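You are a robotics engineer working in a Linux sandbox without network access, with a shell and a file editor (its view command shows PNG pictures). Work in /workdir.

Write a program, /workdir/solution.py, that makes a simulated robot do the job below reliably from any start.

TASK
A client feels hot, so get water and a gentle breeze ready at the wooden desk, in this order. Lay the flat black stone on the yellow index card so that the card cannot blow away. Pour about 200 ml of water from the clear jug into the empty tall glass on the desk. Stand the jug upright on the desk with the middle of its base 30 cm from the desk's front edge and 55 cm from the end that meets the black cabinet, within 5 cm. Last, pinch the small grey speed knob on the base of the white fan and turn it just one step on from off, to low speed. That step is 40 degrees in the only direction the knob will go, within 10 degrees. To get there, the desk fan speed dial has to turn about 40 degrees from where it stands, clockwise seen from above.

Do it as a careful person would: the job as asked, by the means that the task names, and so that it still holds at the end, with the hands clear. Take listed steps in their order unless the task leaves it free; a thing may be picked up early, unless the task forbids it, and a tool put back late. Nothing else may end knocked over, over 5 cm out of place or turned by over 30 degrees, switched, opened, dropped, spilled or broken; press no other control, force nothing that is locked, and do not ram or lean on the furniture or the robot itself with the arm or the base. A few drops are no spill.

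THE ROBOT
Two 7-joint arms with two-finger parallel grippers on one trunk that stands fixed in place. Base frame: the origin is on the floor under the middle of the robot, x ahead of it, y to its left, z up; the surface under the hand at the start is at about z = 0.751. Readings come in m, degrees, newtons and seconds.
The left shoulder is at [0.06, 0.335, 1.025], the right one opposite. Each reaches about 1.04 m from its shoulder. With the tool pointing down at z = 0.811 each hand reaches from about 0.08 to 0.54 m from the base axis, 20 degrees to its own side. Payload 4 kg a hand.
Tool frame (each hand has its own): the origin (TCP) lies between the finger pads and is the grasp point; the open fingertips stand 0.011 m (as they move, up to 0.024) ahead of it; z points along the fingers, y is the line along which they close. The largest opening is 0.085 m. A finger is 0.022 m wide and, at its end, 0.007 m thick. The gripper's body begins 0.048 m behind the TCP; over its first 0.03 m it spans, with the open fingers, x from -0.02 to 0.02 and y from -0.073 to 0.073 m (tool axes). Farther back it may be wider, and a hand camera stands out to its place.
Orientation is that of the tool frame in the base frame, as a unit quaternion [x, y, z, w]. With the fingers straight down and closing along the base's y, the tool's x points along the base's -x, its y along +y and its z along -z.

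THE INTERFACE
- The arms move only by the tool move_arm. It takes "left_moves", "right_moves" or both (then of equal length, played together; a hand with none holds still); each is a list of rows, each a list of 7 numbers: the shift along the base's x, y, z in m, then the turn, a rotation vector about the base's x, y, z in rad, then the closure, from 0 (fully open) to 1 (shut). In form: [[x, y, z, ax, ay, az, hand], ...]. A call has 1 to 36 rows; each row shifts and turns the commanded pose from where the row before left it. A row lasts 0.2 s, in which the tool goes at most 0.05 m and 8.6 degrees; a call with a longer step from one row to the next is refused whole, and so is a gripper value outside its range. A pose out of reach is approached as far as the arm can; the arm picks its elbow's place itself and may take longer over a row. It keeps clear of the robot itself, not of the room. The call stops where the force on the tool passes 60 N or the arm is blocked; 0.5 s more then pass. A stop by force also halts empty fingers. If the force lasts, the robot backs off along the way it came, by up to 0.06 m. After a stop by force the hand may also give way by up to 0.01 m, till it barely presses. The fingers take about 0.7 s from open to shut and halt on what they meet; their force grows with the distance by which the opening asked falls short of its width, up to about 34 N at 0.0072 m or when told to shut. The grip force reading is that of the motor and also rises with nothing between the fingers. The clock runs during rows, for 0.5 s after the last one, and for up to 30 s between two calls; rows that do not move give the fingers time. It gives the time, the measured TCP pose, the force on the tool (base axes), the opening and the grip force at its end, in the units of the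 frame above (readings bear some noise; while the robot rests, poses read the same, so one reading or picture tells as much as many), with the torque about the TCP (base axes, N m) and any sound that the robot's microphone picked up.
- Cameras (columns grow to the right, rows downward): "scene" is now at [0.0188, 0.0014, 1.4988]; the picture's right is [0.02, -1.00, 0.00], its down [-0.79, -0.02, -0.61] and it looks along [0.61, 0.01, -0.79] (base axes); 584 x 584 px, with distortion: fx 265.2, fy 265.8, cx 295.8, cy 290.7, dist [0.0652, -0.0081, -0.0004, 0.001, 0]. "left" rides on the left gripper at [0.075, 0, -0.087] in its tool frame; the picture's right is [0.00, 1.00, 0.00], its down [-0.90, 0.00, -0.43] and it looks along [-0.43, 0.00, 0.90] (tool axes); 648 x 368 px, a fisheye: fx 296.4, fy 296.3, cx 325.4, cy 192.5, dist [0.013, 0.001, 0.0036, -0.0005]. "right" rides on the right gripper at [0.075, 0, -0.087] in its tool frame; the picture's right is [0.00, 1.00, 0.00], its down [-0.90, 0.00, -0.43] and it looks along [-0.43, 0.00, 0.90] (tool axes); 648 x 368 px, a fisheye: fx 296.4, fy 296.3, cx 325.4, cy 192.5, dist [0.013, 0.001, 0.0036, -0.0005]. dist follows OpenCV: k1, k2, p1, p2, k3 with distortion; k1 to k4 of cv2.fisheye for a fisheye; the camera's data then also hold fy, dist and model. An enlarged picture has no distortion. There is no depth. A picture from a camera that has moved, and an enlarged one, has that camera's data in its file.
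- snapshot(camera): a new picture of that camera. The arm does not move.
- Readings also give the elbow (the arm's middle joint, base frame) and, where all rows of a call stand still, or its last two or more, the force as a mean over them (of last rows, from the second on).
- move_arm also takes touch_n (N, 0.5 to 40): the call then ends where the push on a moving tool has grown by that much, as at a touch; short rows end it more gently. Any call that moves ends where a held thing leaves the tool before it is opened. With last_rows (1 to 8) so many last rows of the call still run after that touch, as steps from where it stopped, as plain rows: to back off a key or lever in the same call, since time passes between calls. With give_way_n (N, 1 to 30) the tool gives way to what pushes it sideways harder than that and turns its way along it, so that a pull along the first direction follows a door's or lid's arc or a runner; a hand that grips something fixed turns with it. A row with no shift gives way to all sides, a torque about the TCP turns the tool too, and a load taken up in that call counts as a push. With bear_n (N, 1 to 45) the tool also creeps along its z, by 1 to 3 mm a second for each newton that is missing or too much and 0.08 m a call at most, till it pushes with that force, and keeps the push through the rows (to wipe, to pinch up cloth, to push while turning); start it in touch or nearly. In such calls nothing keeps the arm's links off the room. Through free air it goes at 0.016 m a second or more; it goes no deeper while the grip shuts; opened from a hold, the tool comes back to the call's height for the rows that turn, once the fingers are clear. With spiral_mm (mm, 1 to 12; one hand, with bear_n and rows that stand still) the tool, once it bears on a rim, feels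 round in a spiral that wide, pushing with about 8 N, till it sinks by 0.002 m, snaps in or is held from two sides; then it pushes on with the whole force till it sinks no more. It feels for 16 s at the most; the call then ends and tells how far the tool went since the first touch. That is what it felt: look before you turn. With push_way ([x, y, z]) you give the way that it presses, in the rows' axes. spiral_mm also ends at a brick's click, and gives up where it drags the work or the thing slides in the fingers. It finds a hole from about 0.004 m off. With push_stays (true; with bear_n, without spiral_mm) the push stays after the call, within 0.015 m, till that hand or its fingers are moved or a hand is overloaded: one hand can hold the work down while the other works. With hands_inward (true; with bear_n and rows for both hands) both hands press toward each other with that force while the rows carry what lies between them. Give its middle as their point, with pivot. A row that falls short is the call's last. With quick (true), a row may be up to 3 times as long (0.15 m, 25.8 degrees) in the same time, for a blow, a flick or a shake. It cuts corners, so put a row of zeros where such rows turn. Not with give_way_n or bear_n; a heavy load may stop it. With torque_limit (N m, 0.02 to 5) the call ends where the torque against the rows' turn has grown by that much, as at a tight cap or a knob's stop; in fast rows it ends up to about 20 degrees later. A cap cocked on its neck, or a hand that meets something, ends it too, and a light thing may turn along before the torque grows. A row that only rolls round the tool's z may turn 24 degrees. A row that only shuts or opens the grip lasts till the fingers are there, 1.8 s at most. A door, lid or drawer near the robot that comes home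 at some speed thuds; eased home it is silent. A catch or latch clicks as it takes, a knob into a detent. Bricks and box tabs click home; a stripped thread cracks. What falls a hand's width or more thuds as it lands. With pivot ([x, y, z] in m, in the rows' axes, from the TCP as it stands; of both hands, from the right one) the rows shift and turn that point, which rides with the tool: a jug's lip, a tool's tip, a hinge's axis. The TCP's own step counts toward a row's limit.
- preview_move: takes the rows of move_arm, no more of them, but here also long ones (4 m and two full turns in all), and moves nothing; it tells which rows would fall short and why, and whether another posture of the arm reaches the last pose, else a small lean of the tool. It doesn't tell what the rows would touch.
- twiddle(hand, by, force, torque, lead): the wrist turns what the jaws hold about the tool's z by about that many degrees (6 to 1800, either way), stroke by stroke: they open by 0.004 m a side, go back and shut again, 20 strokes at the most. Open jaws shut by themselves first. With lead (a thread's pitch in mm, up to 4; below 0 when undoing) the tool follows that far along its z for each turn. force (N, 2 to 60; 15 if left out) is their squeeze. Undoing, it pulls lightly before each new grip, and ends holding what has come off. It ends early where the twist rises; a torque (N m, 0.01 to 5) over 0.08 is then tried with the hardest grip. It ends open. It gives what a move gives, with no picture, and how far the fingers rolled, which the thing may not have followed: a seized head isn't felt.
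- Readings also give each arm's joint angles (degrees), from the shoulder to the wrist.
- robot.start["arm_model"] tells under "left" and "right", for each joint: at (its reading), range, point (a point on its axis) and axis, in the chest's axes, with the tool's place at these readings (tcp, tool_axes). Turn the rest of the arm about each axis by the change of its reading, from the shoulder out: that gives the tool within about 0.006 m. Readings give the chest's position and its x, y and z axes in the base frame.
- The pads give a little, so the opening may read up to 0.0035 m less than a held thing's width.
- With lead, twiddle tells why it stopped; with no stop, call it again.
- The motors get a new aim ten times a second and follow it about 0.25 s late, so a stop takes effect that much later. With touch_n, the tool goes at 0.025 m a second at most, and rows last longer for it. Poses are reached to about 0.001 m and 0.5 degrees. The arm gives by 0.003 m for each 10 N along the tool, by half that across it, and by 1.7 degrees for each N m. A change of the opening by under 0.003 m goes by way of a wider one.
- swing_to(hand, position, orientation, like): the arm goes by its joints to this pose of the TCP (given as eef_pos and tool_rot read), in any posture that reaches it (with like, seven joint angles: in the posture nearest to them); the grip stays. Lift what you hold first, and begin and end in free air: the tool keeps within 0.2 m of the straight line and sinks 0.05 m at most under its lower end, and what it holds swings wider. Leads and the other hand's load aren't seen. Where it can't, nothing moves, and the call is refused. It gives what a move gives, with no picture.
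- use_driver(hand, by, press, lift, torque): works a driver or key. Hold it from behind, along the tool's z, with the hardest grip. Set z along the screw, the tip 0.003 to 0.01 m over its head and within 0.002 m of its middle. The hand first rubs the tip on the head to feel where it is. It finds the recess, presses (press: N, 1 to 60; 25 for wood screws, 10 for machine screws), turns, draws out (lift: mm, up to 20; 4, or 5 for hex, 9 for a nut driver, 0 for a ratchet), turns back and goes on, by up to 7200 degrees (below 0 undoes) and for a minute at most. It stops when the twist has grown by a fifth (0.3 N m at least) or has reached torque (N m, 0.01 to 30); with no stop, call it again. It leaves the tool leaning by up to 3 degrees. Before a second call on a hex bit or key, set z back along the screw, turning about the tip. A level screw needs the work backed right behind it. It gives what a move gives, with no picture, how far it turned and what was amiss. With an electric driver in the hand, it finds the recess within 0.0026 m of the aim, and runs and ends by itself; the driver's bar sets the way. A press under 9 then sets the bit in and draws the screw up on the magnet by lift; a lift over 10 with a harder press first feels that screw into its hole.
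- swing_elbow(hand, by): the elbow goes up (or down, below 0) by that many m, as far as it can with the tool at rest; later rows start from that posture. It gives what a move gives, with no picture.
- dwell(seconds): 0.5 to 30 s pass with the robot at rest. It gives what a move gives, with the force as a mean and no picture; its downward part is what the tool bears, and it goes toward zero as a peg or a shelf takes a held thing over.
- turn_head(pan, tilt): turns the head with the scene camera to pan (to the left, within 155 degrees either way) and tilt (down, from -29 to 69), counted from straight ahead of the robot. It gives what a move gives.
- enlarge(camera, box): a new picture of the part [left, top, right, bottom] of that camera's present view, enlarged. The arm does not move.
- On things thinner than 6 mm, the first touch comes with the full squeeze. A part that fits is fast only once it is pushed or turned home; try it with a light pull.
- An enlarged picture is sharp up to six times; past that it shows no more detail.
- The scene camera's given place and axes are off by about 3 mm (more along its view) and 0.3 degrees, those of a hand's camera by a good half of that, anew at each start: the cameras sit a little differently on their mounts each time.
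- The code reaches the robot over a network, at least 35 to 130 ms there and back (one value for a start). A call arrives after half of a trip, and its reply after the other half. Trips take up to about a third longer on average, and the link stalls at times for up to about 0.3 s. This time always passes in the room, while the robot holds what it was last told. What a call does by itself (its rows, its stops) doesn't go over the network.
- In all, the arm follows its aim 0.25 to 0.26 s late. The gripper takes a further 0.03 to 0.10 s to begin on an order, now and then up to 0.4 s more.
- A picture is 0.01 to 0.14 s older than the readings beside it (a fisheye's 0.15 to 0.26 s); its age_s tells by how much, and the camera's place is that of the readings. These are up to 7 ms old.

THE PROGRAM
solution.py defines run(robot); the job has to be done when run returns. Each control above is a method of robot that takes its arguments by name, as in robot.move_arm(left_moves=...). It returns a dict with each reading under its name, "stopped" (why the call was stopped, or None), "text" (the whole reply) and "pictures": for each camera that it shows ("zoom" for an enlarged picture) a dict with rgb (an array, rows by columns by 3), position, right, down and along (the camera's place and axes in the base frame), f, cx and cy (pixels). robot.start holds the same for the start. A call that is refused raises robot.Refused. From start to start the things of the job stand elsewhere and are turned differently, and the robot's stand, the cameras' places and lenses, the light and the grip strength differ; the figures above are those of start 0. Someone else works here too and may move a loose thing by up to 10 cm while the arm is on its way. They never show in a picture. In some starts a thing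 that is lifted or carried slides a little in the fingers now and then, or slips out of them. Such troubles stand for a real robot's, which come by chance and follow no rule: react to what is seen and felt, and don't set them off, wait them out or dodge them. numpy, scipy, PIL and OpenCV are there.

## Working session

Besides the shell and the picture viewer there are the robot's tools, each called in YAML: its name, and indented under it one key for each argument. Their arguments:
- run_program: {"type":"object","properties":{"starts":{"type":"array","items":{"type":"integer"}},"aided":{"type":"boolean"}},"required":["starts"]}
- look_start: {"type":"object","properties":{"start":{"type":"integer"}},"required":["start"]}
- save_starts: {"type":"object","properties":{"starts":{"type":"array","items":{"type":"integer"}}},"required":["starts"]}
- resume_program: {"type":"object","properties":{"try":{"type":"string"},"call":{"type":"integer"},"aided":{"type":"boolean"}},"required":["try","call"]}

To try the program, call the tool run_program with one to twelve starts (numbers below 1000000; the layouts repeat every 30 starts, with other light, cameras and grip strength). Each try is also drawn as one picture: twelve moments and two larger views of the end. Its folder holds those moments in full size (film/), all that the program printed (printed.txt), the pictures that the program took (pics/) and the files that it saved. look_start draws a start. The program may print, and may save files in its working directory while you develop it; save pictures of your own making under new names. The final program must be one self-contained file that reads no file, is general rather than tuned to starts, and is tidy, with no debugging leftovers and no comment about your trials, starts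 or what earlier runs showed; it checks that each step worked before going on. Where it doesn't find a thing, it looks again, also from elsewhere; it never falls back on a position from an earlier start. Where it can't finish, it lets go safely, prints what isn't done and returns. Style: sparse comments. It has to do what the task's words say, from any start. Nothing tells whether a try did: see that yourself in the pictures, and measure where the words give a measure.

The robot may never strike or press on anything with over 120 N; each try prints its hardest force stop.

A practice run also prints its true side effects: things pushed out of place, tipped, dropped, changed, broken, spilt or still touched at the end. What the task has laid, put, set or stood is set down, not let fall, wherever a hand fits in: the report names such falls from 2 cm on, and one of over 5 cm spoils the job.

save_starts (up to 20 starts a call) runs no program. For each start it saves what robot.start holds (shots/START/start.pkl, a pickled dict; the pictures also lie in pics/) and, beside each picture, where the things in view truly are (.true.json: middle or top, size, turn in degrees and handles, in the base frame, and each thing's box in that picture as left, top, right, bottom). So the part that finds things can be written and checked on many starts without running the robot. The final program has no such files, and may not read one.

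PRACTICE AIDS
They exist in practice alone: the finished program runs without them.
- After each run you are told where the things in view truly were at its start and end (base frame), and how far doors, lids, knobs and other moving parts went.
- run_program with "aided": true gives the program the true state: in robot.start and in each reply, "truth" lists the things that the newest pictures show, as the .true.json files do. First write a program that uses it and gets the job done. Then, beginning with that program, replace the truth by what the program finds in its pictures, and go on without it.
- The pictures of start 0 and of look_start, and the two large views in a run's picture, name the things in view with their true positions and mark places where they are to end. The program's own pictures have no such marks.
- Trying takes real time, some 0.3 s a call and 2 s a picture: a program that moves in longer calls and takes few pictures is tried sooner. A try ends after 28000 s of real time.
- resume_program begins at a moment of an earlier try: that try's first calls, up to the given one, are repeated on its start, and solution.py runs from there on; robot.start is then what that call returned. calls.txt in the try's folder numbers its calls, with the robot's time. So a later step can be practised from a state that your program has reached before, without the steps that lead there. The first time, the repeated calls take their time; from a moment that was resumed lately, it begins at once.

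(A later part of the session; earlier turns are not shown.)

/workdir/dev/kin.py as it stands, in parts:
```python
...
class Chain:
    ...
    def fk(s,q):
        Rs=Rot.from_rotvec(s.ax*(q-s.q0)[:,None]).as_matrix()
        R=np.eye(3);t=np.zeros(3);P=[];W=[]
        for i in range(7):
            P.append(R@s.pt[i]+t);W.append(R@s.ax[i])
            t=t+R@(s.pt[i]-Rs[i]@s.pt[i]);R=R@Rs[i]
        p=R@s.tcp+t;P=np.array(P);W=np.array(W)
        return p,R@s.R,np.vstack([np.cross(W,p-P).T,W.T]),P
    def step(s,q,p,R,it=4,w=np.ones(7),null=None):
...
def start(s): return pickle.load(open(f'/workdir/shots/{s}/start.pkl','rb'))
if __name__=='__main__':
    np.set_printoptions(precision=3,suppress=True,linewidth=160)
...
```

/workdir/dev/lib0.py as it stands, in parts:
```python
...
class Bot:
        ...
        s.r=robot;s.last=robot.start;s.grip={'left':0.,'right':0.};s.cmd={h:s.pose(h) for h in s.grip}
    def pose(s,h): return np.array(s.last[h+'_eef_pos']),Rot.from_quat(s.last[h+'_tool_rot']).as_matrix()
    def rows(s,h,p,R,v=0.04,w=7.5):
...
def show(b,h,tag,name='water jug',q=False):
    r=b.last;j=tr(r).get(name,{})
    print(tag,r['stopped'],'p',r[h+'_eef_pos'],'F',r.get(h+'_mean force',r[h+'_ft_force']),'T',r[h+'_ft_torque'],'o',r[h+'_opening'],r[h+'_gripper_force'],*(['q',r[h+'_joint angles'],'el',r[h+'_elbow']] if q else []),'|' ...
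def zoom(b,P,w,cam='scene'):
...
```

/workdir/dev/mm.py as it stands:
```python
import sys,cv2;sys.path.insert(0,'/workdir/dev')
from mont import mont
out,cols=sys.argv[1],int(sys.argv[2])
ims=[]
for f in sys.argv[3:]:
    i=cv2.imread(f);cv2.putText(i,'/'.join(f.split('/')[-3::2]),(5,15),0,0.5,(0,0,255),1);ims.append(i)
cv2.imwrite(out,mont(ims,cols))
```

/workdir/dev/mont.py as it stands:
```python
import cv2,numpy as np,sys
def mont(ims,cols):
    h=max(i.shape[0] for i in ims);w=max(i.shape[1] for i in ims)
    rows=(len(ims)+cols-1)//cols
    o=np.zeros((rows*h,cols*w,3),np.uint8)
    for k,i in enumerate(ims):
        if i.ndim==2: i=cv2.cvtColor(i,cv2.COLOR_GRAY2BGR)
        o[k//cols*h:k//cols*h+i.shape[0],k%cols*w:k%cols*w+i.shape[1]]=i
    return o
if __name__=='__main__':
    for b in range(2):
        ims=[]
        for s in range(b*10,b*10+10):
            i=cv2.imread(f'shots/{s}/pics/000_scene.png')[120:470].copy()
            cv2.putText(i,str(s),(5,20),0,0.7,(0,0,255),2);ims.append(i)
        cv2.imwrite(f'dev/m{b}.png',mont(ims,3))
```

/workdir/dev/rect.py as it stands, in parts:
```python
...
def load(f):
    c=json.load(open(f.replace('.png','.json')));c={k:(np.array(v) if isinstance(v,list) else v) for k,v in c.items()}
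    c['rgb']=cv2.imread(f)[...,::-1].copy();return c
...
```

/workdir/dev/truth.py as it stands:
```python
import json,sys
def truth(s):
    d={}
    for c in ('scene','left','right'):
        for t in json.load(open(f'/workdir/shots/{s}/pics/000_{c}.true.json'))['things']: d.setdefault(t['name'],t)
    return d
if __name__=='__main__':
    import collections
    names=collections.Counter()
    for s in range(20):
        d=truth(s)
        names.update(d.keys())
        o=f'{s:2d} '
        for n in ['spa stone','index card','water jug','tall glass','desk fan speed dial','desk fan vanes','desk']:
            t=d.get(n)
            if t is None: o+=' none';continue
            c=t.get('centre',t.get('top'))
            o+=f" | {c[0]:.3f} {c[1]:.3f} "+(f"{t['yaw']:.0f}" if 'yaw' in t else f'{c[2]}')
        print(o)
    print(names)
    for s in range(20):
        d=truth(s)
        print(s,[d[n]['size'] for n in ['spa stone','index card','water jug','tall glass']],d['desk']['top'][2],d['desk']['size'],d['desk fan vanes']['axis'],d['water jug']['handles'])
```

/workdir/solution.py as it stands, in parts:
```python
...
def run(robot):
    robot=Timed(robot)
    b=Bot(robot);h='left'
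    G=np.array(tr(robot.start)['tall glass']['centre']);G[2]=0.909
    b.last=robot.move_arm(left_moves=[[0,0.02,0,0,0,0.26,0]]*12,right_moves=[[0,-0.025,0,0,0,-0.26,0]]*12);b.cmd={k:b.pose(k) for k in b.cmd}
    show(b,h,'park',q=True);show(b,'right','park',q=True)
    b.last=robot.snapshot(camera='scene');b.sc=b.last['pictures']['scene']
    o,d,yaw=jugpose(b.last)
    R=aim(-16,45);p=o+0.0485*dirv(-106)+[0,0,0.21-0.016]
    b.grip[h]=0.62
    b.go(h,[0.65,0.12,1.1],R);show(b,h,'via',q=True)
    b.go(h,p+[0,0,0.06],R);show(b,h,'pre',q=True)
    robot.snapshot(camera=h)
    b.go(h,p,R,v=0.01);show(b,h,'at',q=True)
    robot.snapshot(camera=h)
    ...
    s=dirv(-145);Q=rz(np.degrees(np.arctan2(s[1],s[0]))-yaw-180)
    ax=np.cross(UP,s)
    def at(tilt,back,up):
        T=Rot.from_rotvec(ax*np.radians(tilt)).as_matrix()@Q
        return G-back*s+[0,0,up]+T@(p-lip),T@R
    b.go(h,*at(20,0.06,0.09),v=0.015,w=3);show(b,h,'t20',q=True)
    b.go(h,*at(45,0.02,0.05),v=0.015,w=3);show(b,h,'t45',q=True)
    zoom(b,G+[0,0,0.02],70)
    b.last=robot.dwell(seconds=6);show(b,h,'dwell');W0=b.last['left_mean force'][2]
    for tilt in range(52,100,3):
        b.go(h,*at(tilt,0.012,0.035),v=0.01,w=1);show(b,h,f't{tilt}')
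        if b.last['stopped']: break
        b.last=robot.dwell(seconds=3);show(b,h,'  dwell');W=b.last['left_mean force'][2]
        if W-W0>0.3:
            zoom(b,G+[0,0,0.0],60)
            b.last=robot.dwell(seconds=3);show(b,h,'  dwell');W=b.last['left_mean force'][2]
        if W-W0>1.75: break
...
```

run_program:
  starts: [11]
  aided: true

```text
start 11: the program crashed; ended at 0 s after 1 calls; force stops 0; side effects: none; picture: runs/007_start11/film.png
truly, at the start (base frame, m): spa stone middle [0.373, 0.341, 0.761], turned 147.0 degrees; index card middle [0.609, 0.166, 0.752], turned -178.0 degrees; water jug middle [0.968, 0.071, 0.856], turned -15.0 degrees; tall glass middle [0.431, -0.177, 0.83], turned 12.0 degrees; desk top [0.77, 0.297, 0.751], turned -90.0 degrees; desk fan speed dial middle [0.815, -0.26, 0.798], turned to 0.0 degrees (shut 0.0, open 120.0)
truly, at the end (base frame, m): spa stone middle [0.373, 0.341, 0.761], turned 147.0 degrees; index card middle [0.609, 0.166, 0.752], turned -178.0 degrees; water jug middle [0.968, 0.071, 0.856], turned -15.0 degrees; tall glass middle [0.431, -0.177, 0.83], turned 12.0 degrees; desk top [0.77, 0.297, 0.751], turned -90.0 degrees; desk fan speed dial middle [0.815, -0.26, 0.798], turned to 0.0 degrees (shut 0.0, open 120.0)
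truly, parts that move: desk fan speed dial turns from 0 (shut) to 120 (open) degrees: 0 at the start, 0 to 0 on the way, 0 at the end
Traceback (most recent call last):
  File "solution.py", line 8, in run
    b.last=robot.move_arm(left_moves=[[0,0.02,0,0,0,0.26,0]]*12,right_moves=[[0,-0.025,0,0,0,-0.26,0]]*12);b.cmd={k:b.pose(k) for k in b.cmd}
           ~~~~~~~~~~~~~~^^^^^^^^^^^^^^^^^^^^^^^^^^^^^^^^^^^^^^^^^^^^^^^^^^^^^^^^^^^^^^^^^^^^^^^^^^^^^^^^^
  File "/workdir/dev/lib0.py", line 75, in g
    t=time.time();o=f(**k)
                    ~^^^^^
Refused: row 1 steps farther than a row can; nothing moved
```

```bash
cd /workdir; R=$(ls -d runs/* | tail -1); cut -c1-330 $R/printed.txt; python3 -c "
import pickle,collections
L=pickle.load(open('$R/log.pkl','rb'));d=collections.defaultdict(lambda:[0,0,0])
for n,k,o,w,c in L: d[n][0]+=1;d[n][1]+=w;d[n][2]+=c
print(dict(d));print([(n[:2],round(w,1),round(c,1)) for n,k,o,w,c in L])"; ls $R/pics/*.png
```

```text
Traceback (most recent call last):
  File "solution.py", line 8, in run
    b.last=robot.move_arm(left_moves=[[0,0.02,0,0,0,0.26,0]]*12,right_moves=[[0,-0.025,0,0,0,-0.26,0]]*12);b.cmd={k:b.pose(k) for k in b.cmd}
           ~~~~~~~~~~~~~~^^^^^^^^^^^^^^^^^^^^^^^^^^^^^^^^^^^^^^^^^^^^^^^^^^^^^^^^^^^^^^^^^^^^^^^^^^^^^^^^^
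  File "/workdir/dev/lib0.py", line 75, in g
    t=time.time();o=f(**k)
                    ~^^^^^
Refused: row 1 steps farther than a row can; nothing moved
runs/007_start11/pics/000_left.png
runs/007_start11/pics/000_right.png
runs/007_start11/pics/000_scene.pngTraceback (most recent call last):
  File "<string>", line 3, in <module>
    L=pickle.load(open('runs/007_start11/log.pkl','rb'));d=collections.defaultdict(lambda:[0,0,0])
                  ~~~~^^^^^^^^^^^^^^^^^^^^^^^^^^^^^^^^^
FileNotFoundError: [Errno 2] No such file or directory: 'runs/007_start11/log.pkl'
```

```bash
cd /workdir; sed -i 's/left_moves=\[\[0,0.02,0,0,0,0.26,0\]\]\*12,right_moves=\[\[0,-0.025,0,0,0,-0.26,0\]\]\*12/left_moves=[[0,0.01,0,0,0,0.13,0]]*24,right_moves=[[0,-0.0125,0,0,0,-0.13,0]]*24/' solution.py
cat > dev/mock0.py <<'E'
from kin import *
import runpy,copy
from truth import truth
class Mock:
    class Refused(Exception): pass
    def __init__(s,n):
        s.start=start(n);s.start['truth']=list(truth(n).values());s.c={h:Chain(s.start,h) for h in ('left','right')};s.q={h:s.c[h].q0.copy() for h in s.c}
        s.p={h:(s.c[h].tcp.copy(),s.c[h].R.copy()) for h in s.c};s.t=0
    def rep(s):
        r=dict(s.start);r['clock']=s.t;r['pictures']=dict(s.start['pictures'],zoom=s.start['pictures']['scene'])
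        for h in s.c:
            p,R,_,P=s.c[h].fk(s.q[h]);r[h+'_eef_pos']=p.round(4).tolist();r[h+'_tool_rot']=Rot.from_matrix(R).as_quat().tolist();r[h+'_joint angles']=np.degrees(s.q[h]).round().tolist();r[h+'_elbow']=P[3].round(2).tolist();r[h+'_mean force']=[0,0,s.t*0.03]
        return r
    def move_arm(s,left_moves=None,right_moves=None,**k):
        for h,rows in (('left',left_moves),('right',right_moves)):
            for r in rows or []:
                p,R=s.p[h];roll=np.linalg.norm(r[:3])<1e-9 and np.linalg.norm(np.cross(r[3:6],R[:,2]))<1e-2
                assert len(rows)<=36 and np.linalg.norm(r[:3])<=0.05 and np.degrees(np.linalg.norm(r[3:6]))<=(24 if roll else 8.6) and 0<=r[6]<=1,r
                s.p[h]=(p+r[:3],Rot.from_rotvec(r[3:6]).as_matrix()@R);s.q[h],e,_=s.c[h].step(s.q[h],*s.p[h]);s.t+=0.2
        return s.rep()
    def swing_to(s,hand,position,orientation,like=None):
        s.p[hand]=(np.array(position),Rot.from_quat(orientation).as_matrix());s.q[hand]=s.c[hand].step(np.radians(like) if like else s.q[hand],*s.p[hand],it=40)[0];return s.rep()
    def dwell(s,seconds): s.t+=seconds;return s.rep()
    def __getattr__(s,n): return lambda **k:s.rep()
if __name__=='__main__':
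    os.chdir('/tmp');m=Mock(int(sys.argv[1]));runpy.run_path('/workdir/solution.py')['run'](m);print('sim time',m.t)
E
python3 dev/mock0.py 11 | tail -3
```

```text
open None p [0.4138, -0.2522, 1.2945] F [0, 0, 3.9240000000000035] T [-0.02, -0.01, 0.01] o 0.0849 0.1 | [0.968, 0.071, 0.856] -15.0 0 [[1.046, 0.05, 0.885]] []
off None p [0.4684, -0.1766, 1.3865] F [0, 0, 3.954000000000002] T [-0.02, -0.01, 0.01] o 0.0849 0.1 | [0.968, 0.071, 0.856] -15.0 0 [[1.046, 0.05, 0.885]] []
sim time 131.80000000000007
```

run_program:
  starts: [11]
  aided: true

```text
start 11: the program ran to its end; ended at 160 s after 67 calls; force stops 0; side effects: none; picture: runs/008_start11/film.png
truly, at the start (base frame, m): spa stone middle [0.373, 0.341, 0.761], turned 147.0 degrees; index card middle [0.609, 0.166, 0.752], turned -178.0 degrees; water jug middle [0.968, 0.071, 0.856], turned -15.0 degrees; tall glass middle [0.431, -0.177, 0.83], turned 12.0 degrees; desk top [0.77, 0.297, 0.751], turned -90.0 degrees; desk fan speed dial middle [0.815, -0.26, 0.798], turned to 0.0 degrees (shut 0.0, open 120.0)
truly, at the end (base frame, m): spa stone middle [0.373, 0.341, 0.761], turned 147.0 degrees; index card middle [0.609, 0.166, 0.752], turned -178.0 degrees; water jug middle [0.611, 0.049, 0.856], turned 22.0 degrees; tall glass middle [0.431, -0.177, 0.83], turned 12.0 degrees; desk fan speed dial middle [0.815, -0.26, 0.798], turned to 0.0 degrees (shut 0.0, open 120.0); metronome catch middle [0.812, 0.256, 0.779], slid to 0.028 (shut 0.0, open 0.028); metronome rod middle [0.833, 0.27, 0.786], turned to -0.0 degrees (shut -34.0, open 34.0); winding key middle [0.885, 0.197, 0.801], turned to 0.0 degrees (shut 0.0, open 360.0); metronome middle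 [0.875, 0.27, 0.86], turned -90.0 degrees; glass coaster middle [0.59, -0.15, 0.755], turned -90.0 degrees; rating scale middle [0.565, 0.52, 0.761], turned -90.0 degrees
truly, parts that move: desk fan speed dial turns from 0 (shut) to 120 (open) degrees: 0 at the start, 0 to 0 on the way, 0 at the end; metronome weight slides from -30 (shut) to 28 (open) mm: -0 at the start, -0 to -0 on the way, -0 at the end; metronome catch slides from 0 (shut) to 28 (open) mm: 28 at the start, 28 to 28 on the way, 28 at the end; winding key turns from 0 (shut) to 360 (open) degrees: 0 at the start, 0 to 0 on the way, 0 at the end; metronome rod turns from -34 (shut) to 34 (open) degrees: -0 at the start, -0 to -0 on the way, -0 at the end; desk fan vanes turns from 0 (shut) to 180 (open) degrees: 0 at the start, 0 to 0 on the way, 0 at the end; dial turns from 0 (shut) to 355 (open) degrees: 0 at the start, 0 to 0 on the way, 0 at the end; rating slider slides from 0 (shut) to 200 (open) mm: 140 at the start, 140 to 140 on the way, 140 at the end
 [0.2, 0.0, -14.4] T [-0.15, 0.23, -0.01] o 0.0149 29.9 | [0.543, -0.105, 1.001] 45.0 73 [[0.538, -0.105, 1.086]] []
  dwell None p [0.5379, -0.1043, 1.0851] F [0.02, -0.12, -13.24] T [-0.12, 0.27, 0.0] o 0.0149 29.8 | [0.543, -0.104, 1.001] 45.0 73 [[0.538, -0.105, 1.086]] []
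  dwell None p [0.5379, -0.1043, 1.0852] F [-0.07, -0.04, -12.97] T [-0.15, 0.27, 0.0] o 0.0149 30.0 | [0.543, -0.104, 1.001] 45.0 73 [[0.538, -0.105, 1.086]] []
end None p [0.5379, -0.1043, 1.0852] F [-0.07, -0.04, -12.97] T [-0.15, 0.27, 0.0] o 0.0149 30.0 q [13.2, 36.6, -48.2, 123.0, -22.9, -62.7, 105.2] el [0.3026, 0.2799, 1.365] | [0.543, -0.104, 1.001] 45.0 73 [[0.538, -0.105, 1.086]] []
{'name': 'tall glass', 'centre': [0.431, -0.177, 0.83], 'size': [0.069, 0.068, 0.158], 'yaw': 12.0, 'tilt': 0, 'foot_top_z': [0.751, 0.909]} {'name': 'water jug', 'centre': [0.543, -0.104, 1.001], 'size': [0.175, 0.119, 0.21], 'yaw': 45.0, 'tilt': 73, 'foot_top_z': [0.885, 1.117], 'handles': [[0.538, -0.105, 1.086]]}
t45 None p [0.5896, -0.0674, 1.0181] F [0.2, 0.9, -12.0] T [0.26, -0.33, -0.03] o 0.0149 30.2 q [-6.4, 48.7, -58.7, 119.5, -11.9, -47.4, 86.0] el [0.369, 0.373, 1.3088] | [0.56, -0.092, 0.943] 39.0 43 [[0.59, -0.068, 1.019]] []
dwell None p [0.5897, -0.0674, 1.0182] F [-0.01, 0.05, -12.98] T [0.25, -0.31, 0.0] o 0.0149 30.2 | [0.56, -0.092, 0.943] 39.0 43 [[0.59, -0.068, 1.019]] []
t20 None p [0.6314, -0.0392, 0.9795] F [-0.7, 0.0, -12.6] T [0.55, -0.71, -0.01] o 0.0159 29.8 q [-19.0, 60.7, -66.4, 111.5, -7.1, -28.9, 75.1] el [0.4014, 0.4568, 1.238] | [0.583, -0.078, 0.923] 39.0 23 [[0.633, -0.039, 0.98]] []
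up None p [0.6776, 0.0784, 0.94] F [-0.1, 0.1, -13.0] T [0.4, -0.94, 0.03] o 0.0191 29.8 | [0.611, 0.05, 0.897] 25.0 12 [[0.679, 0.078, 0.94]] []
down None p [0.6769, 0.0789, 0.9107] F [0.6, 0.3, -12.4] T [0.44, -0.95, 0.01] o 0.0191 30.0 | [0.611, 0.05, 0.869] 25.0 12 [[0.679, 0.079, 0.911]] []
down None p [0.6789, 0.0808, 0.8988] F [2.9, 3.6, -3.3] T [0.11, -0.5, -0.08] o 0.0173 30.1 | [0.61, 0.048, 0.864] 27.0 7 [[0.681, 0.08, 0.9]] []
down None p [0.6791, 0.0805, 0.8898] F [2.4, 4.3, -1.3] T [-0.09, -0.56, -0.01] o 0.0154 29.7 | [0.609, 0.046, 0.86] 27.0 4 [[0.681, 0.08, 0.891]] []
open None p [0.6793, 0.0803, 0.8893] F [0.1, -0.13, -2.49] T [-0.01, 0.01, 0.02] o 0.0384 0.2 | [0.611, 0.049, 0.856] 22.0 0 [[0.685, 0.079, 0.885]] []
off None p [0.6445, 0.1665, 0.9144] F [0.2, 0.4, -0.9] T [0.0, 0.01, 0.0] o 0.0384 0.0 | [0.611, 0.049, 0.856] 22.0 0 [[0.685, 0.079, 0.885]] []
```

```bash
cd /workdir; R=$(ls -d runs/* | tail -1); cut -c1-330 $R/printed.txt; cat > dev/tm.py <<'E'
import pickle,collections,sys
L=pickle.load(open(sys.argv[1]+'/log.pkl','rb'));d=collections.defaultdict(lambda:[0,0,0])
for n,k,o,w,c in L: d[n][0]+=1;d[n][1]+=round(w,1);d[n][2]+=round(c,1)
print(dict(d));print(' '.join(f'{n[:2]}:{w:.1f}/{c:.1f}' for n,k,o,w,c in L))
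E
python3 dev/tm.py $R; ls $R/pics/*.png
```

```text
park None p [0.3541, 0.3686, 1.1935] F [-0.4, 0.8, 0.0] T [0.04, 0.01, -0.01] o 0.0849 0.0 q [5.3, -2.1, 12.3, 81.5, 0.6, 100.5, 8.2] el [0.0464, 0.336, 1.4452] | [0.968, 0.071, 0.856] -15.0 0 [[1.046, 0.05, 0.885]] []
park None p [0.3538, -0.4291, 1.175] F [0.4, -0.2, 0.0] T [0.01, 0.02, 0.0] o 0.0851 0.0 q [5.0, -0.9, 23.4, 83.7, 0.4, 97.2, 19.4] el [0.0573, -0.3371, 1.4428] | [0.968, 0.071, 0.856] -15.0 0 [[1.046, 0.05, 0.885]] []
via None p [0.6506, 0.1197, 1.0991] F [0.6, 0.2, 0.6] T [0.02, 0.02, -0.02] o 0.0322 0.1 q [22.3, 15.8, 1.2, 95.1, 8.2, 24.4, -11.4] el [0.17, 0.2931, 1.4272] | [0.968, 0.071, 0.856] -15.0 0 [[1.046, 0.05, 0.885]] []
pre None p [0.9329, 0.0289, 1.0047] F [0.0, 0.5, 1.0] T [0.03, 0.06, -0.02] o 0.0322 0.0 q [19.9, 69.6, 0.9, 10.8, 2.3, 54.5, -4.6] el [0.432, 0.2016, 1.1687] | [0.968, 0.071, 0.856] -15.0 0 [[1.046, 0.05, 0.885]] []
at None p [0.9332, 0.0285, 0.9479] F [0.7, -0.7, 2.8] T [0.1, 0.1, -0.03] o 0.0324 0.5 q [20.1, 68.1, 1.1, 24.8, 2.8, 42.1, -5.4] el [0.4282, 0.2, 1.1811] | [0.968, 0.071, 0.856] -15.0 0 [[1.046, 0.05, 0.885]] []
shut None p [0.9349, 0.0344, 0.9484] F [1.96, 2.77, 3.36] T [0.35, 0.2, -0.17] o 0.0129 30.0 | [0.968, 0.071, 0.856] -14.0 0 [[1.046, 0.052, 0.885]] []
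up None p [0.9337, 0.0342, 0.9486] F [3.2, 2.7, -4.0] T [0.39, -0.05, -0.31] o 0.0127 29.8 | [0.967, 0.071, 0.856] -15.0 0 [[1.045, 0.051, 0.885]] []
up None p [0.9317, 0.0339, 0.9489] F [4.8, 2.3, -4.3] T [0.43, -0.02, -0.26] o 0.0115 29.4 | [0.966, 0.07, 0.857] -15.0 0 [[1.044, 0.049, 0.886]] []
carry None p [0.7792, 0.0096, 0.9557] F [0.1, -1.2, -12.7] T [-0.38, 0.34, -0.03] o 0.0096 30.4 q [30.6, 44.8, 7.6, 72.2, 5.8, 20.6, -16.0] el [0.3175, 0.1833, 1.326] | [0.82, 0.039, 0.862] -16.0 5 [[0.895, 0.02, 0.897]] []
carry None p [0.5797, 0.0079, 0.9744] F [0.3, 0.5, -15.6] T [-0.59, -0.09, -0.05] o 0.0079 29.7 q [78.5, 52.2, 55.5, 72.9, 3.0, 60.6, -81.3] el [0.1346, 0.0032, 1.2769] | [0.589, 0.058, 0.876] 35.0 10 [[0.65, 0.105, 0.914]] []
down None p [0.5832, 0.004, 0.9627] F [3.5, -3.8, 11.5] T [-0.65, 0.45, 0.09] o 0.0076 30.3 | [0.592, 0.057, 0.866] 34.0 9 [[0.653, 0.102, 0.905]] []
open None p [0.5843, 0.0002, 0.9657] F [0.99, -1.82, -4.02] T [0.01, 0.03, -0.07] o 0.0331 1.6 | [0.604, 0.05, 0.856] 24.0 0 [[0.678, 0.083, 0.885]] []
off None p [0.5795, 0.008, 1.0355] F [-0.1, -0.6, 0.0] T [-0.01, 0.02, 0.03] o 0.0325 0.1 q [77.8, 48.5, 56.1, 67.1, 5.2, 67.9, -78.0] el [0.1357, 0.0202, 1.3025] | [0.604, 0.049, 0.856] 23.0 0 [[0.678, 0.08, 0.885]] []
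via0 None p [0.5, 0.2514, 1.1177] F [0.6, 0.0, 0.3] T [0.03, -0.01, -0.01] o 0.0384 0.0 q [102.5, 15.1, 80.2, 104.7, 30.4, 54.8, -78.1] el [0.0423, 0.2148, 1.428] | [0.604, 0.049, 0.856] 23.0 0 [[0.678, 0.08, 0.885]] []
via None p [0.6444, 0.1664, 1.0444] F [-0.2, -0.2, -0.5] T [-0.03, 0.01, 0.0] o 0.0384 0.1 q [-49.6, 64.4, -76.9, 91.6, -8.5, 33.1, 73.8] el [0.2974, 0.6257, 1.2111] | [0.604, 0.049, 0.856] 23.0 0 [[0.678, 0.08, 0.885]] []
pre None p [0.6437, 0.1672, 0.9156] F [0.2, -0.2, 0.8] T [0.03, 0.0, -0.01] o 0.0384 0.1 q [-48.8, 78.8, -72.3, 95.1, -2.7, 25.4, 83.0] el [0.3258, 0.6461, 1.1115] | [0.604, 0.049, 0.856] 23.0 0 [[0.678, 0.08, 0.885]] []
at None p [0.6768, 0.0776, 0.8791] F [-0.5, -1.0, 0.0] T [0.03, 0.01, 0.0] o 0.0384 0.0 | [0.604, 0.049, 0.856] 23.0 0 [[0.678, 0.08, 0.885]] []
shut None p [0.6769, 0.0776, 0.8799] F [0.19, -0.1, 0.02] T [-0.11, 0.21, 0.02] o 0.0149 29.7 | [0.604, 0.049, 0.856] 23.0 0 [[0.678, 0.08, 0.885]] []
up None p [0.6759, 0.0781, 0.9418] F [0.6, -0.2, -14.9] T [0.39, -1.14, -0.03] o 0.02 30.3 | [0.61, 0.054, 0.899] 22.0 14 [[0.677, 0.08, 0.946]] []
dwell None p [0.676, 0.0782, 0.9417] F [-0.03, -0.02, -15.22] T [0.42, -1.15, -0.01] o 0.02 30.0 | [0.61, 0.054, 0.899] 22.0 14 [[0.677, 0.08, 0.946]] []
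t20 None p [0.6302, -0.0405, 0.9815] F [-0.3, 0.2, -14.9] T [0.29, -0.62, 0.02] o 0.02 29.6 q [-19.3, 61.1, -67.7, 111.3, -10.0, -28.2, 77.6] el [0.4006, 0.462, 1.2336] | [0.587, -0.067, 0.918] 34.0 34 [[0.629, -0.039, 0.986]] []
t45 None p [0.5898, -0.0677, 1.0185] F [-0.4, -0.2, -14.9] T [0.21, -0.33, 0.0] o 0.0152 29.4 q [-6.3, 48.4, -58.6, 119.3, -12.2, -47.1, 86.0] el [0.3664, 0.3734, 1.3077] | [0.561, -0.088, 0.943] 38.0 46 [[0.588, -0.067, 1.021]] []
dwell None p [0.5898, -0.0678, 1.0186] F [-0.01, -0.05, -15.2] T [0.22, -0.3, 0.01] o 0.0152 29.9 | [0.561, -0.089, 0.944] 38.0 46 [[0.588, -0.067, 1.021]] []
t52 None p [0.5759, -0.0779, 1.0233] F [0.5, 0.7, -15.7] T [0.19, -0.17, 0.03] o 0.0149 29.6 | [0.554, -0.097, 0.944] 39.0 50 [[0.577, -0.078, 1.024]] []
  dwell None p [0.5762, -0.0775, 1.0232] F [-0.13, 0.04, -15.19] T [0.18, -0.22, 0.03] o 0.0149 30.6 | [0.554, -0.096, 0.944] 39.0 50 [[0.577, -0.078, 1.024]] []
t55 None p [0.5732, -0.0794, 1.0337] F [-0.6, -0.1, -15.6] T [0.15, -0.15, 0.0] o 0.0149 29.7 | [0.554, -0.096, 0.953] 40.0 53 [[0.574, -0.08, 1.035]] []
  dwell None p [0.5728, -0.0796, 1.0338] F [0.2, 0.08, -15.26] T [0.17, -0.11, -0.01] o 0.0149 30.2 | [0.554, -0.097, 0.953] 40.0 53 [[0.574, -0.08, 1.035]] []
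t58 None p [0.5682, -0.0826, 1.0416] F [0.2, 0.1, -15.1] T [0.12, -0.08, -0.05] o 0.0149 29.7 | [0.553, -0.097, 0.96] 40.0 56 [[0.569, -0.083, 1.043]] []
  dwell None p [0.5682, -0.0826, 1.0412] F [0.02, -0.1, -15.25] T [0.09, -0.05, 0.02] o 0.0149 30.4 | [0.553, -0.097, 0.96] 40.0 56 [[0.569, -0.083, 1.042]] []
t61 None p [0.5644, -0.0855, 1.0491] F [0.2, -0.1, -14.1] T [0.03, 0.0, -0.03] o 0.0149 29.9 | [0.552, -0.098, 0.966] 41.0 59 [[0.565, -0.086, 1.05]] []
  dwell None p [0.5643, -0.0851, 1.0492] F [-0.09, 0.08, -15.23] T [0.03, -0.01, 0.02] o 0.0149 30.2 | [0.552, -0.097, 0.966] 41.0 59 [[0.565, -0.086, 1.05]] []
t64 None p [0.5595, -0.0892, 1.0572] F [0.0, 0.0, -14.7] T [0.02, 0.04, 0.0] o 0.0149 30.2 | [0.551, -0.099, 0.974] 41.0 62 [[0.56, -0.09, 1.058]] []
  dwell None p [0.5593, -0.0893, 1.057] F [-0.06, 0.16, -15.22] T [-0.01, 0.06, -0.02] o 0.0149 29.7 | [0.551, -0.099, 0.974] 41.0 62 [[0.56, -0.09, 1.058]] []
t67 None p [0.5549, -0.0928, 1.064] F [0.3, -0.4, -15.6] T [-0.03, 0.13, 0.0] o 0.0149 29.9 | [0.549, -0.1, 0.98] 41.0 64 [[0.555, -0.093, 1.065]] []
  dwell None p [0.5547, -0.0927, 1.0642] F [0.0, -0.08, -15.21] T [-0.03, 0.11, -0.05] o 0.0149 30.3 | [0.549, -0.1, 0.98] 41.0 64 [[0.555, -0.093, 1.065]] []
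t70 None p [0.5492, -0.0965, 1.0717] F [1.0, 0.0, -14.0] T [-0.04, 0.17, -0.02] o 0.0149 30.1 | [0.547, -0.102, 0.987] 43.0 67 [[0.55, -0.097, 1.073]] []
  dwell None p [0.5492, -0.0966, 1.0717] F [0.03, 0.07, -14.83] T [-0.1, 0.17, 0.02] o 0.0149 29.7 | [0.547, -0.101, 0.987] 42.0 67 [[0.55, -0.097, 1.072]] []
  dwell None p [0.5492, -0.0966, 1.0718] F [-0.16, 0.08, -14.72] T [-0.05, 0.17, 0.0] o 0.0149 29.8 | [0.547, -0.101, 0.987] 42.0 67 [[0.55, -0.097, 1.073]] []
t73 None p [0.544, -0.1005, 1.0775] F [1.3, -0.2, -14.4] T [-0.12, 0.23, 0.0] o 0.0149 29.8 | [0.546, -0.103, 0.993] 44.0 70 [[0.544, -0.101, 1.079]] []
  dwell None p [0.5442, -0.1002, 1.0774] F [-0.05, 0.09, -14.14] T [-0.12, 0.19, 0.0] o 0.0149 30.2 | [0.546, -0.103, 0.993] 44.0 70 [[0.545, -0.101, 1.078]] []
  dwell None p [0.5441, -0.1002, 1.0775] F [0.11, -0.13, -13.95] T [-0.11, 0.21, -0.01] o 0.0149 29.7 | [0.546, -0.103, 0.993] 44.0 70 [[0.545, -0.101, 1.079]] []
t76 None p [0.5378, -0.1044, 1.0849] F [0.2, 0.0, -14.4] T [-0.15, 0.23, -0.01] o 0.0149 29.9 | [0.543, -0.105, 1.001] 45.0 73 [[0.538, -0.105, 1.086]] []
  dwell None p [0.5379, -0.1043, 1.0851] F [0.02, -0.12, -13.24] T [-0.12, 0.27, 0.0] o 0.0149 29.8 | [0.543, -0.104, 1.001] 45.0 73 [[0.538, -0.105, 1.086]] []
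  dwell None p [0.5379, -0.1043, 1.0852] F [-0.07, -0.04, -12.97] T [-0.15, 0.27, 0.0] o 0.0149 30.0 | [0.543, -0.104, 1.001] 45.0 73 [[0.538, -0.105, 1.086]] []
end None p [0.5379, -0.1043, 1.0852] F [-0.07, -0.04, -12.97] T [-0.15, 0.27, 0.0] o 0.0149 30.0 q [13.2, 36.6, -48.2, 123.0, -22.9, -62.7, 105.2] el [0.3026, 0.2799, 1.365] | [0.543, -0.104, 1.001] 45.0 73 [[0.538, -0.105, 1.086]] []
{'name': 'tall glass', 'centre': [0.431, -0.177, 0.83], 'size': [0.069, 0.068, 0.158], 'yaw': 12.0, 'tilt': 0, 'foot_top_z': [0.751, 0.909]} {'name': 'water jug', 'centre': [0.543, -0.104, 1.001], 'size': [0.175, 0.119, 0.21], 'yaw': 45.0, 'tilt': 73, 'foot_top_z': [0.885, 1.117], 'handles': [[0.538, -0.105, 1.086]]}
t45 None p [0.5896, -0.0674, 1.0181] F [0.2, 0.9, -12.0] T [0.26, -0.33, -0.03] o 0.0149 30.2 q [-6.4, 48.7, -58.7, 119.5, -11.9, -47.4, 86.0] el [0.369, 0.373, 1.3088] | [0.56, -0.092, 0.943] 39.0 43 [[0.59, -0.068, 1.019]] []
dwell None p [0.5897, -0.0674, 1.0182] F [-0.01, 0.05, -12.98] T [0.25, -0.31, 0.0] o 0.0149 30.2 | [0.56, -0.092, 0.943] 39.0 43 [[0.59, -0.068, 1.019]] []
t20 None p [0.6314, -0.0392, 0.9795] F [-0.7, 0.0, -12.6] T [0.55, -0.71, -0.01] o 0.0159 29.8 q [-19.0, 60.7, -66.4, 111.5, -7.1, -28.9, 75.1] el [0.4014, 0.4568, 1.238] | [0.583, -0.078, 0.923] 39.0 23 [[0.633, -0.039, 0.98]] []
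up None p [0.6776, 0.0784, 0.94] F [-0.1, 0.1, -13.0] T [0.4, -0.94, 0.03] o 0.0191 29.8 | [0.611, 0.05, 0.897] 25.0 12 [[0.679, 0.078, 0.94]] []
down None p [0.6769, 0.0789, 0.9107] F [0.6, 0.3, -12.4] T [0.44, -0.95, 0.01] o 0.0191 30.0 | [0.611, 0.05, 0.869] 25.0 12 [[0.679, 0.079, 0.911]] []
down None p [0.6789, 0.0808, 0.8988] F [2.9, 3.6, -3.3] T [0.11, -0.5, -0.08] o 0.0173 30.1 | [0.61, 0.048, 0.864] 27.0 7 [[0.681, 0.08, 0.9]] []
down None p [0.6791, 0.0805, 0.8898] F [2.4, 4.3, -1.3] T [-0.09, -0.56, -0.01] o 0.0154 29.7 | [0.609, 0.046, 0.86] 27.0 4 [[0.681, 0.08, 0.891]] []
open None p [0.6793, 0.0803, 0.8893] F [0.1, -0.13, -2.49] T [-0.01, 0.01, 0.02] o 0.0384 0.2 | [0.611, 0.049, 0.856] 22.0 0 [[0.685, 0.079, 0.885]] []
off None p [0.6445, 0.1665, 0.9144] F [0.2, 0.4, -0.9] T [0.0, 0.01, 0.0] o 0.0384 0.0 | [0.611, 0.049, 0.856] 22.0 0 [[0.685, 0.079, 0.885]] []
{'move_arm': [36, 417.2000000000001, 80.40000000000002], 'snapshot': [7, 23.8, 0.0], 'enlarge': [6, 28.5, 0.0], 'swing_to': [1, 28.1, 10.3], 'dwell': [15, 653.6, 64.3], 'turn_head': [2, 12.0, 4.7]}
mo:9.1/5.6 sn:2.8/0.0 mo:4.5/3.1 mo:5.0/2.7 sn:4.5/0.0 mo:4.5/2.2 sn:2.6/0.0 mo:3.7/1.4 mo:4.3/1.5 mo:5.3/1.6 mo:8.8/2.2 mo:11.6/3.5 en:3.5/0.0 mo:8.7/2.2 mo:7.9/2.6 mo:4.4/1.7 sn:2.8/0.0 mo:5.0/2.2 sw:28.1/10.3 mo:5.2/1.4 sn:4.8/0.0 mo:8.2/3.0 mo:3.9/1.2 mo:11.9/3.6 dw:17.6/6.8 mo:9.0/2.7 mo:6.8/3.2 en:3.0/0.0 dw:19.4/6.8 mo:12.1/2.2 dw:7.3/3.6 mo:7.1/2.2 dw:9.5/3.6 mo:11.7/1.5 dw:19.9/3.6 mo:13.6/1.5 dw:19.4/3.7 mo:17.3/1.4 dw:20.1/3.7 mo:19.5/1.4 dw:21.3/3.6 mo:17.8/1.5 dw:90.1/3.6 en:7.1/0.0 dw:78.5/3.8 mo:40.8/1.4 dw:96.6/3.7 en:5.4/0.0 dw:68.4/3.8 mo:40.4/1.6 dw:81.0/3.6 en:6.7/0.0 dw:81.0/3.8 mo:42.3/3.8 dw:23.5/6.6 mo:12.3/2.4 mo:10.3/2.5 mo:10.1/2.2 mo:6.6/1.5 mo:6.3/1.2 mo:11.9/2.1 mo:9.3/2.4 en:2.8/0.0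 tu:4.7/2.0 sn:2.7/0.0 tu:7.3/2.7 sn:3.6/0.0
runs/008_start11/pics/000_left.png
runs/008_start11/pics/000_right.png
runs/008_start11/pics/000_scene.png
runs/008_start11/pics/003_scene.png
runs/008_start11/pics/007_left.png
runs/008_start11/pics/009_left.png
runs/008_start11/pics/017_zoom.png
runs/008_start11/pics/022_scene.png
runs/008_start11/pics/027_left.png
runs/008_start11/pics/037_zoom.png
runs/008_start11/pics/060_zoom.png
runs/008_start11/pics/065_zoom.png
runs/008_start11/pics/070_zoom.png
runs/008_start11/pics/084_zoom.png
runs/008_start11/pics/086_scene.png
runs/008_start11/pics/088_scene.png
```

```bash
cd /workdir/runs/008_start11/pics; python3 /workdir/dev/mm.py /workdir/dev/a.png 3 017_zoom.png 037_zoom.png 060_zoom.png 065_zoom.png 070_zoom.png 084_zoom.png;  python3 /workdir/dev/mm.py /workdir/dev/b.png 3 003_scene.png 086_scene.png 088_scene.png 007_left.png 009_left.png 027_left.png
```

```text
(no output)
```

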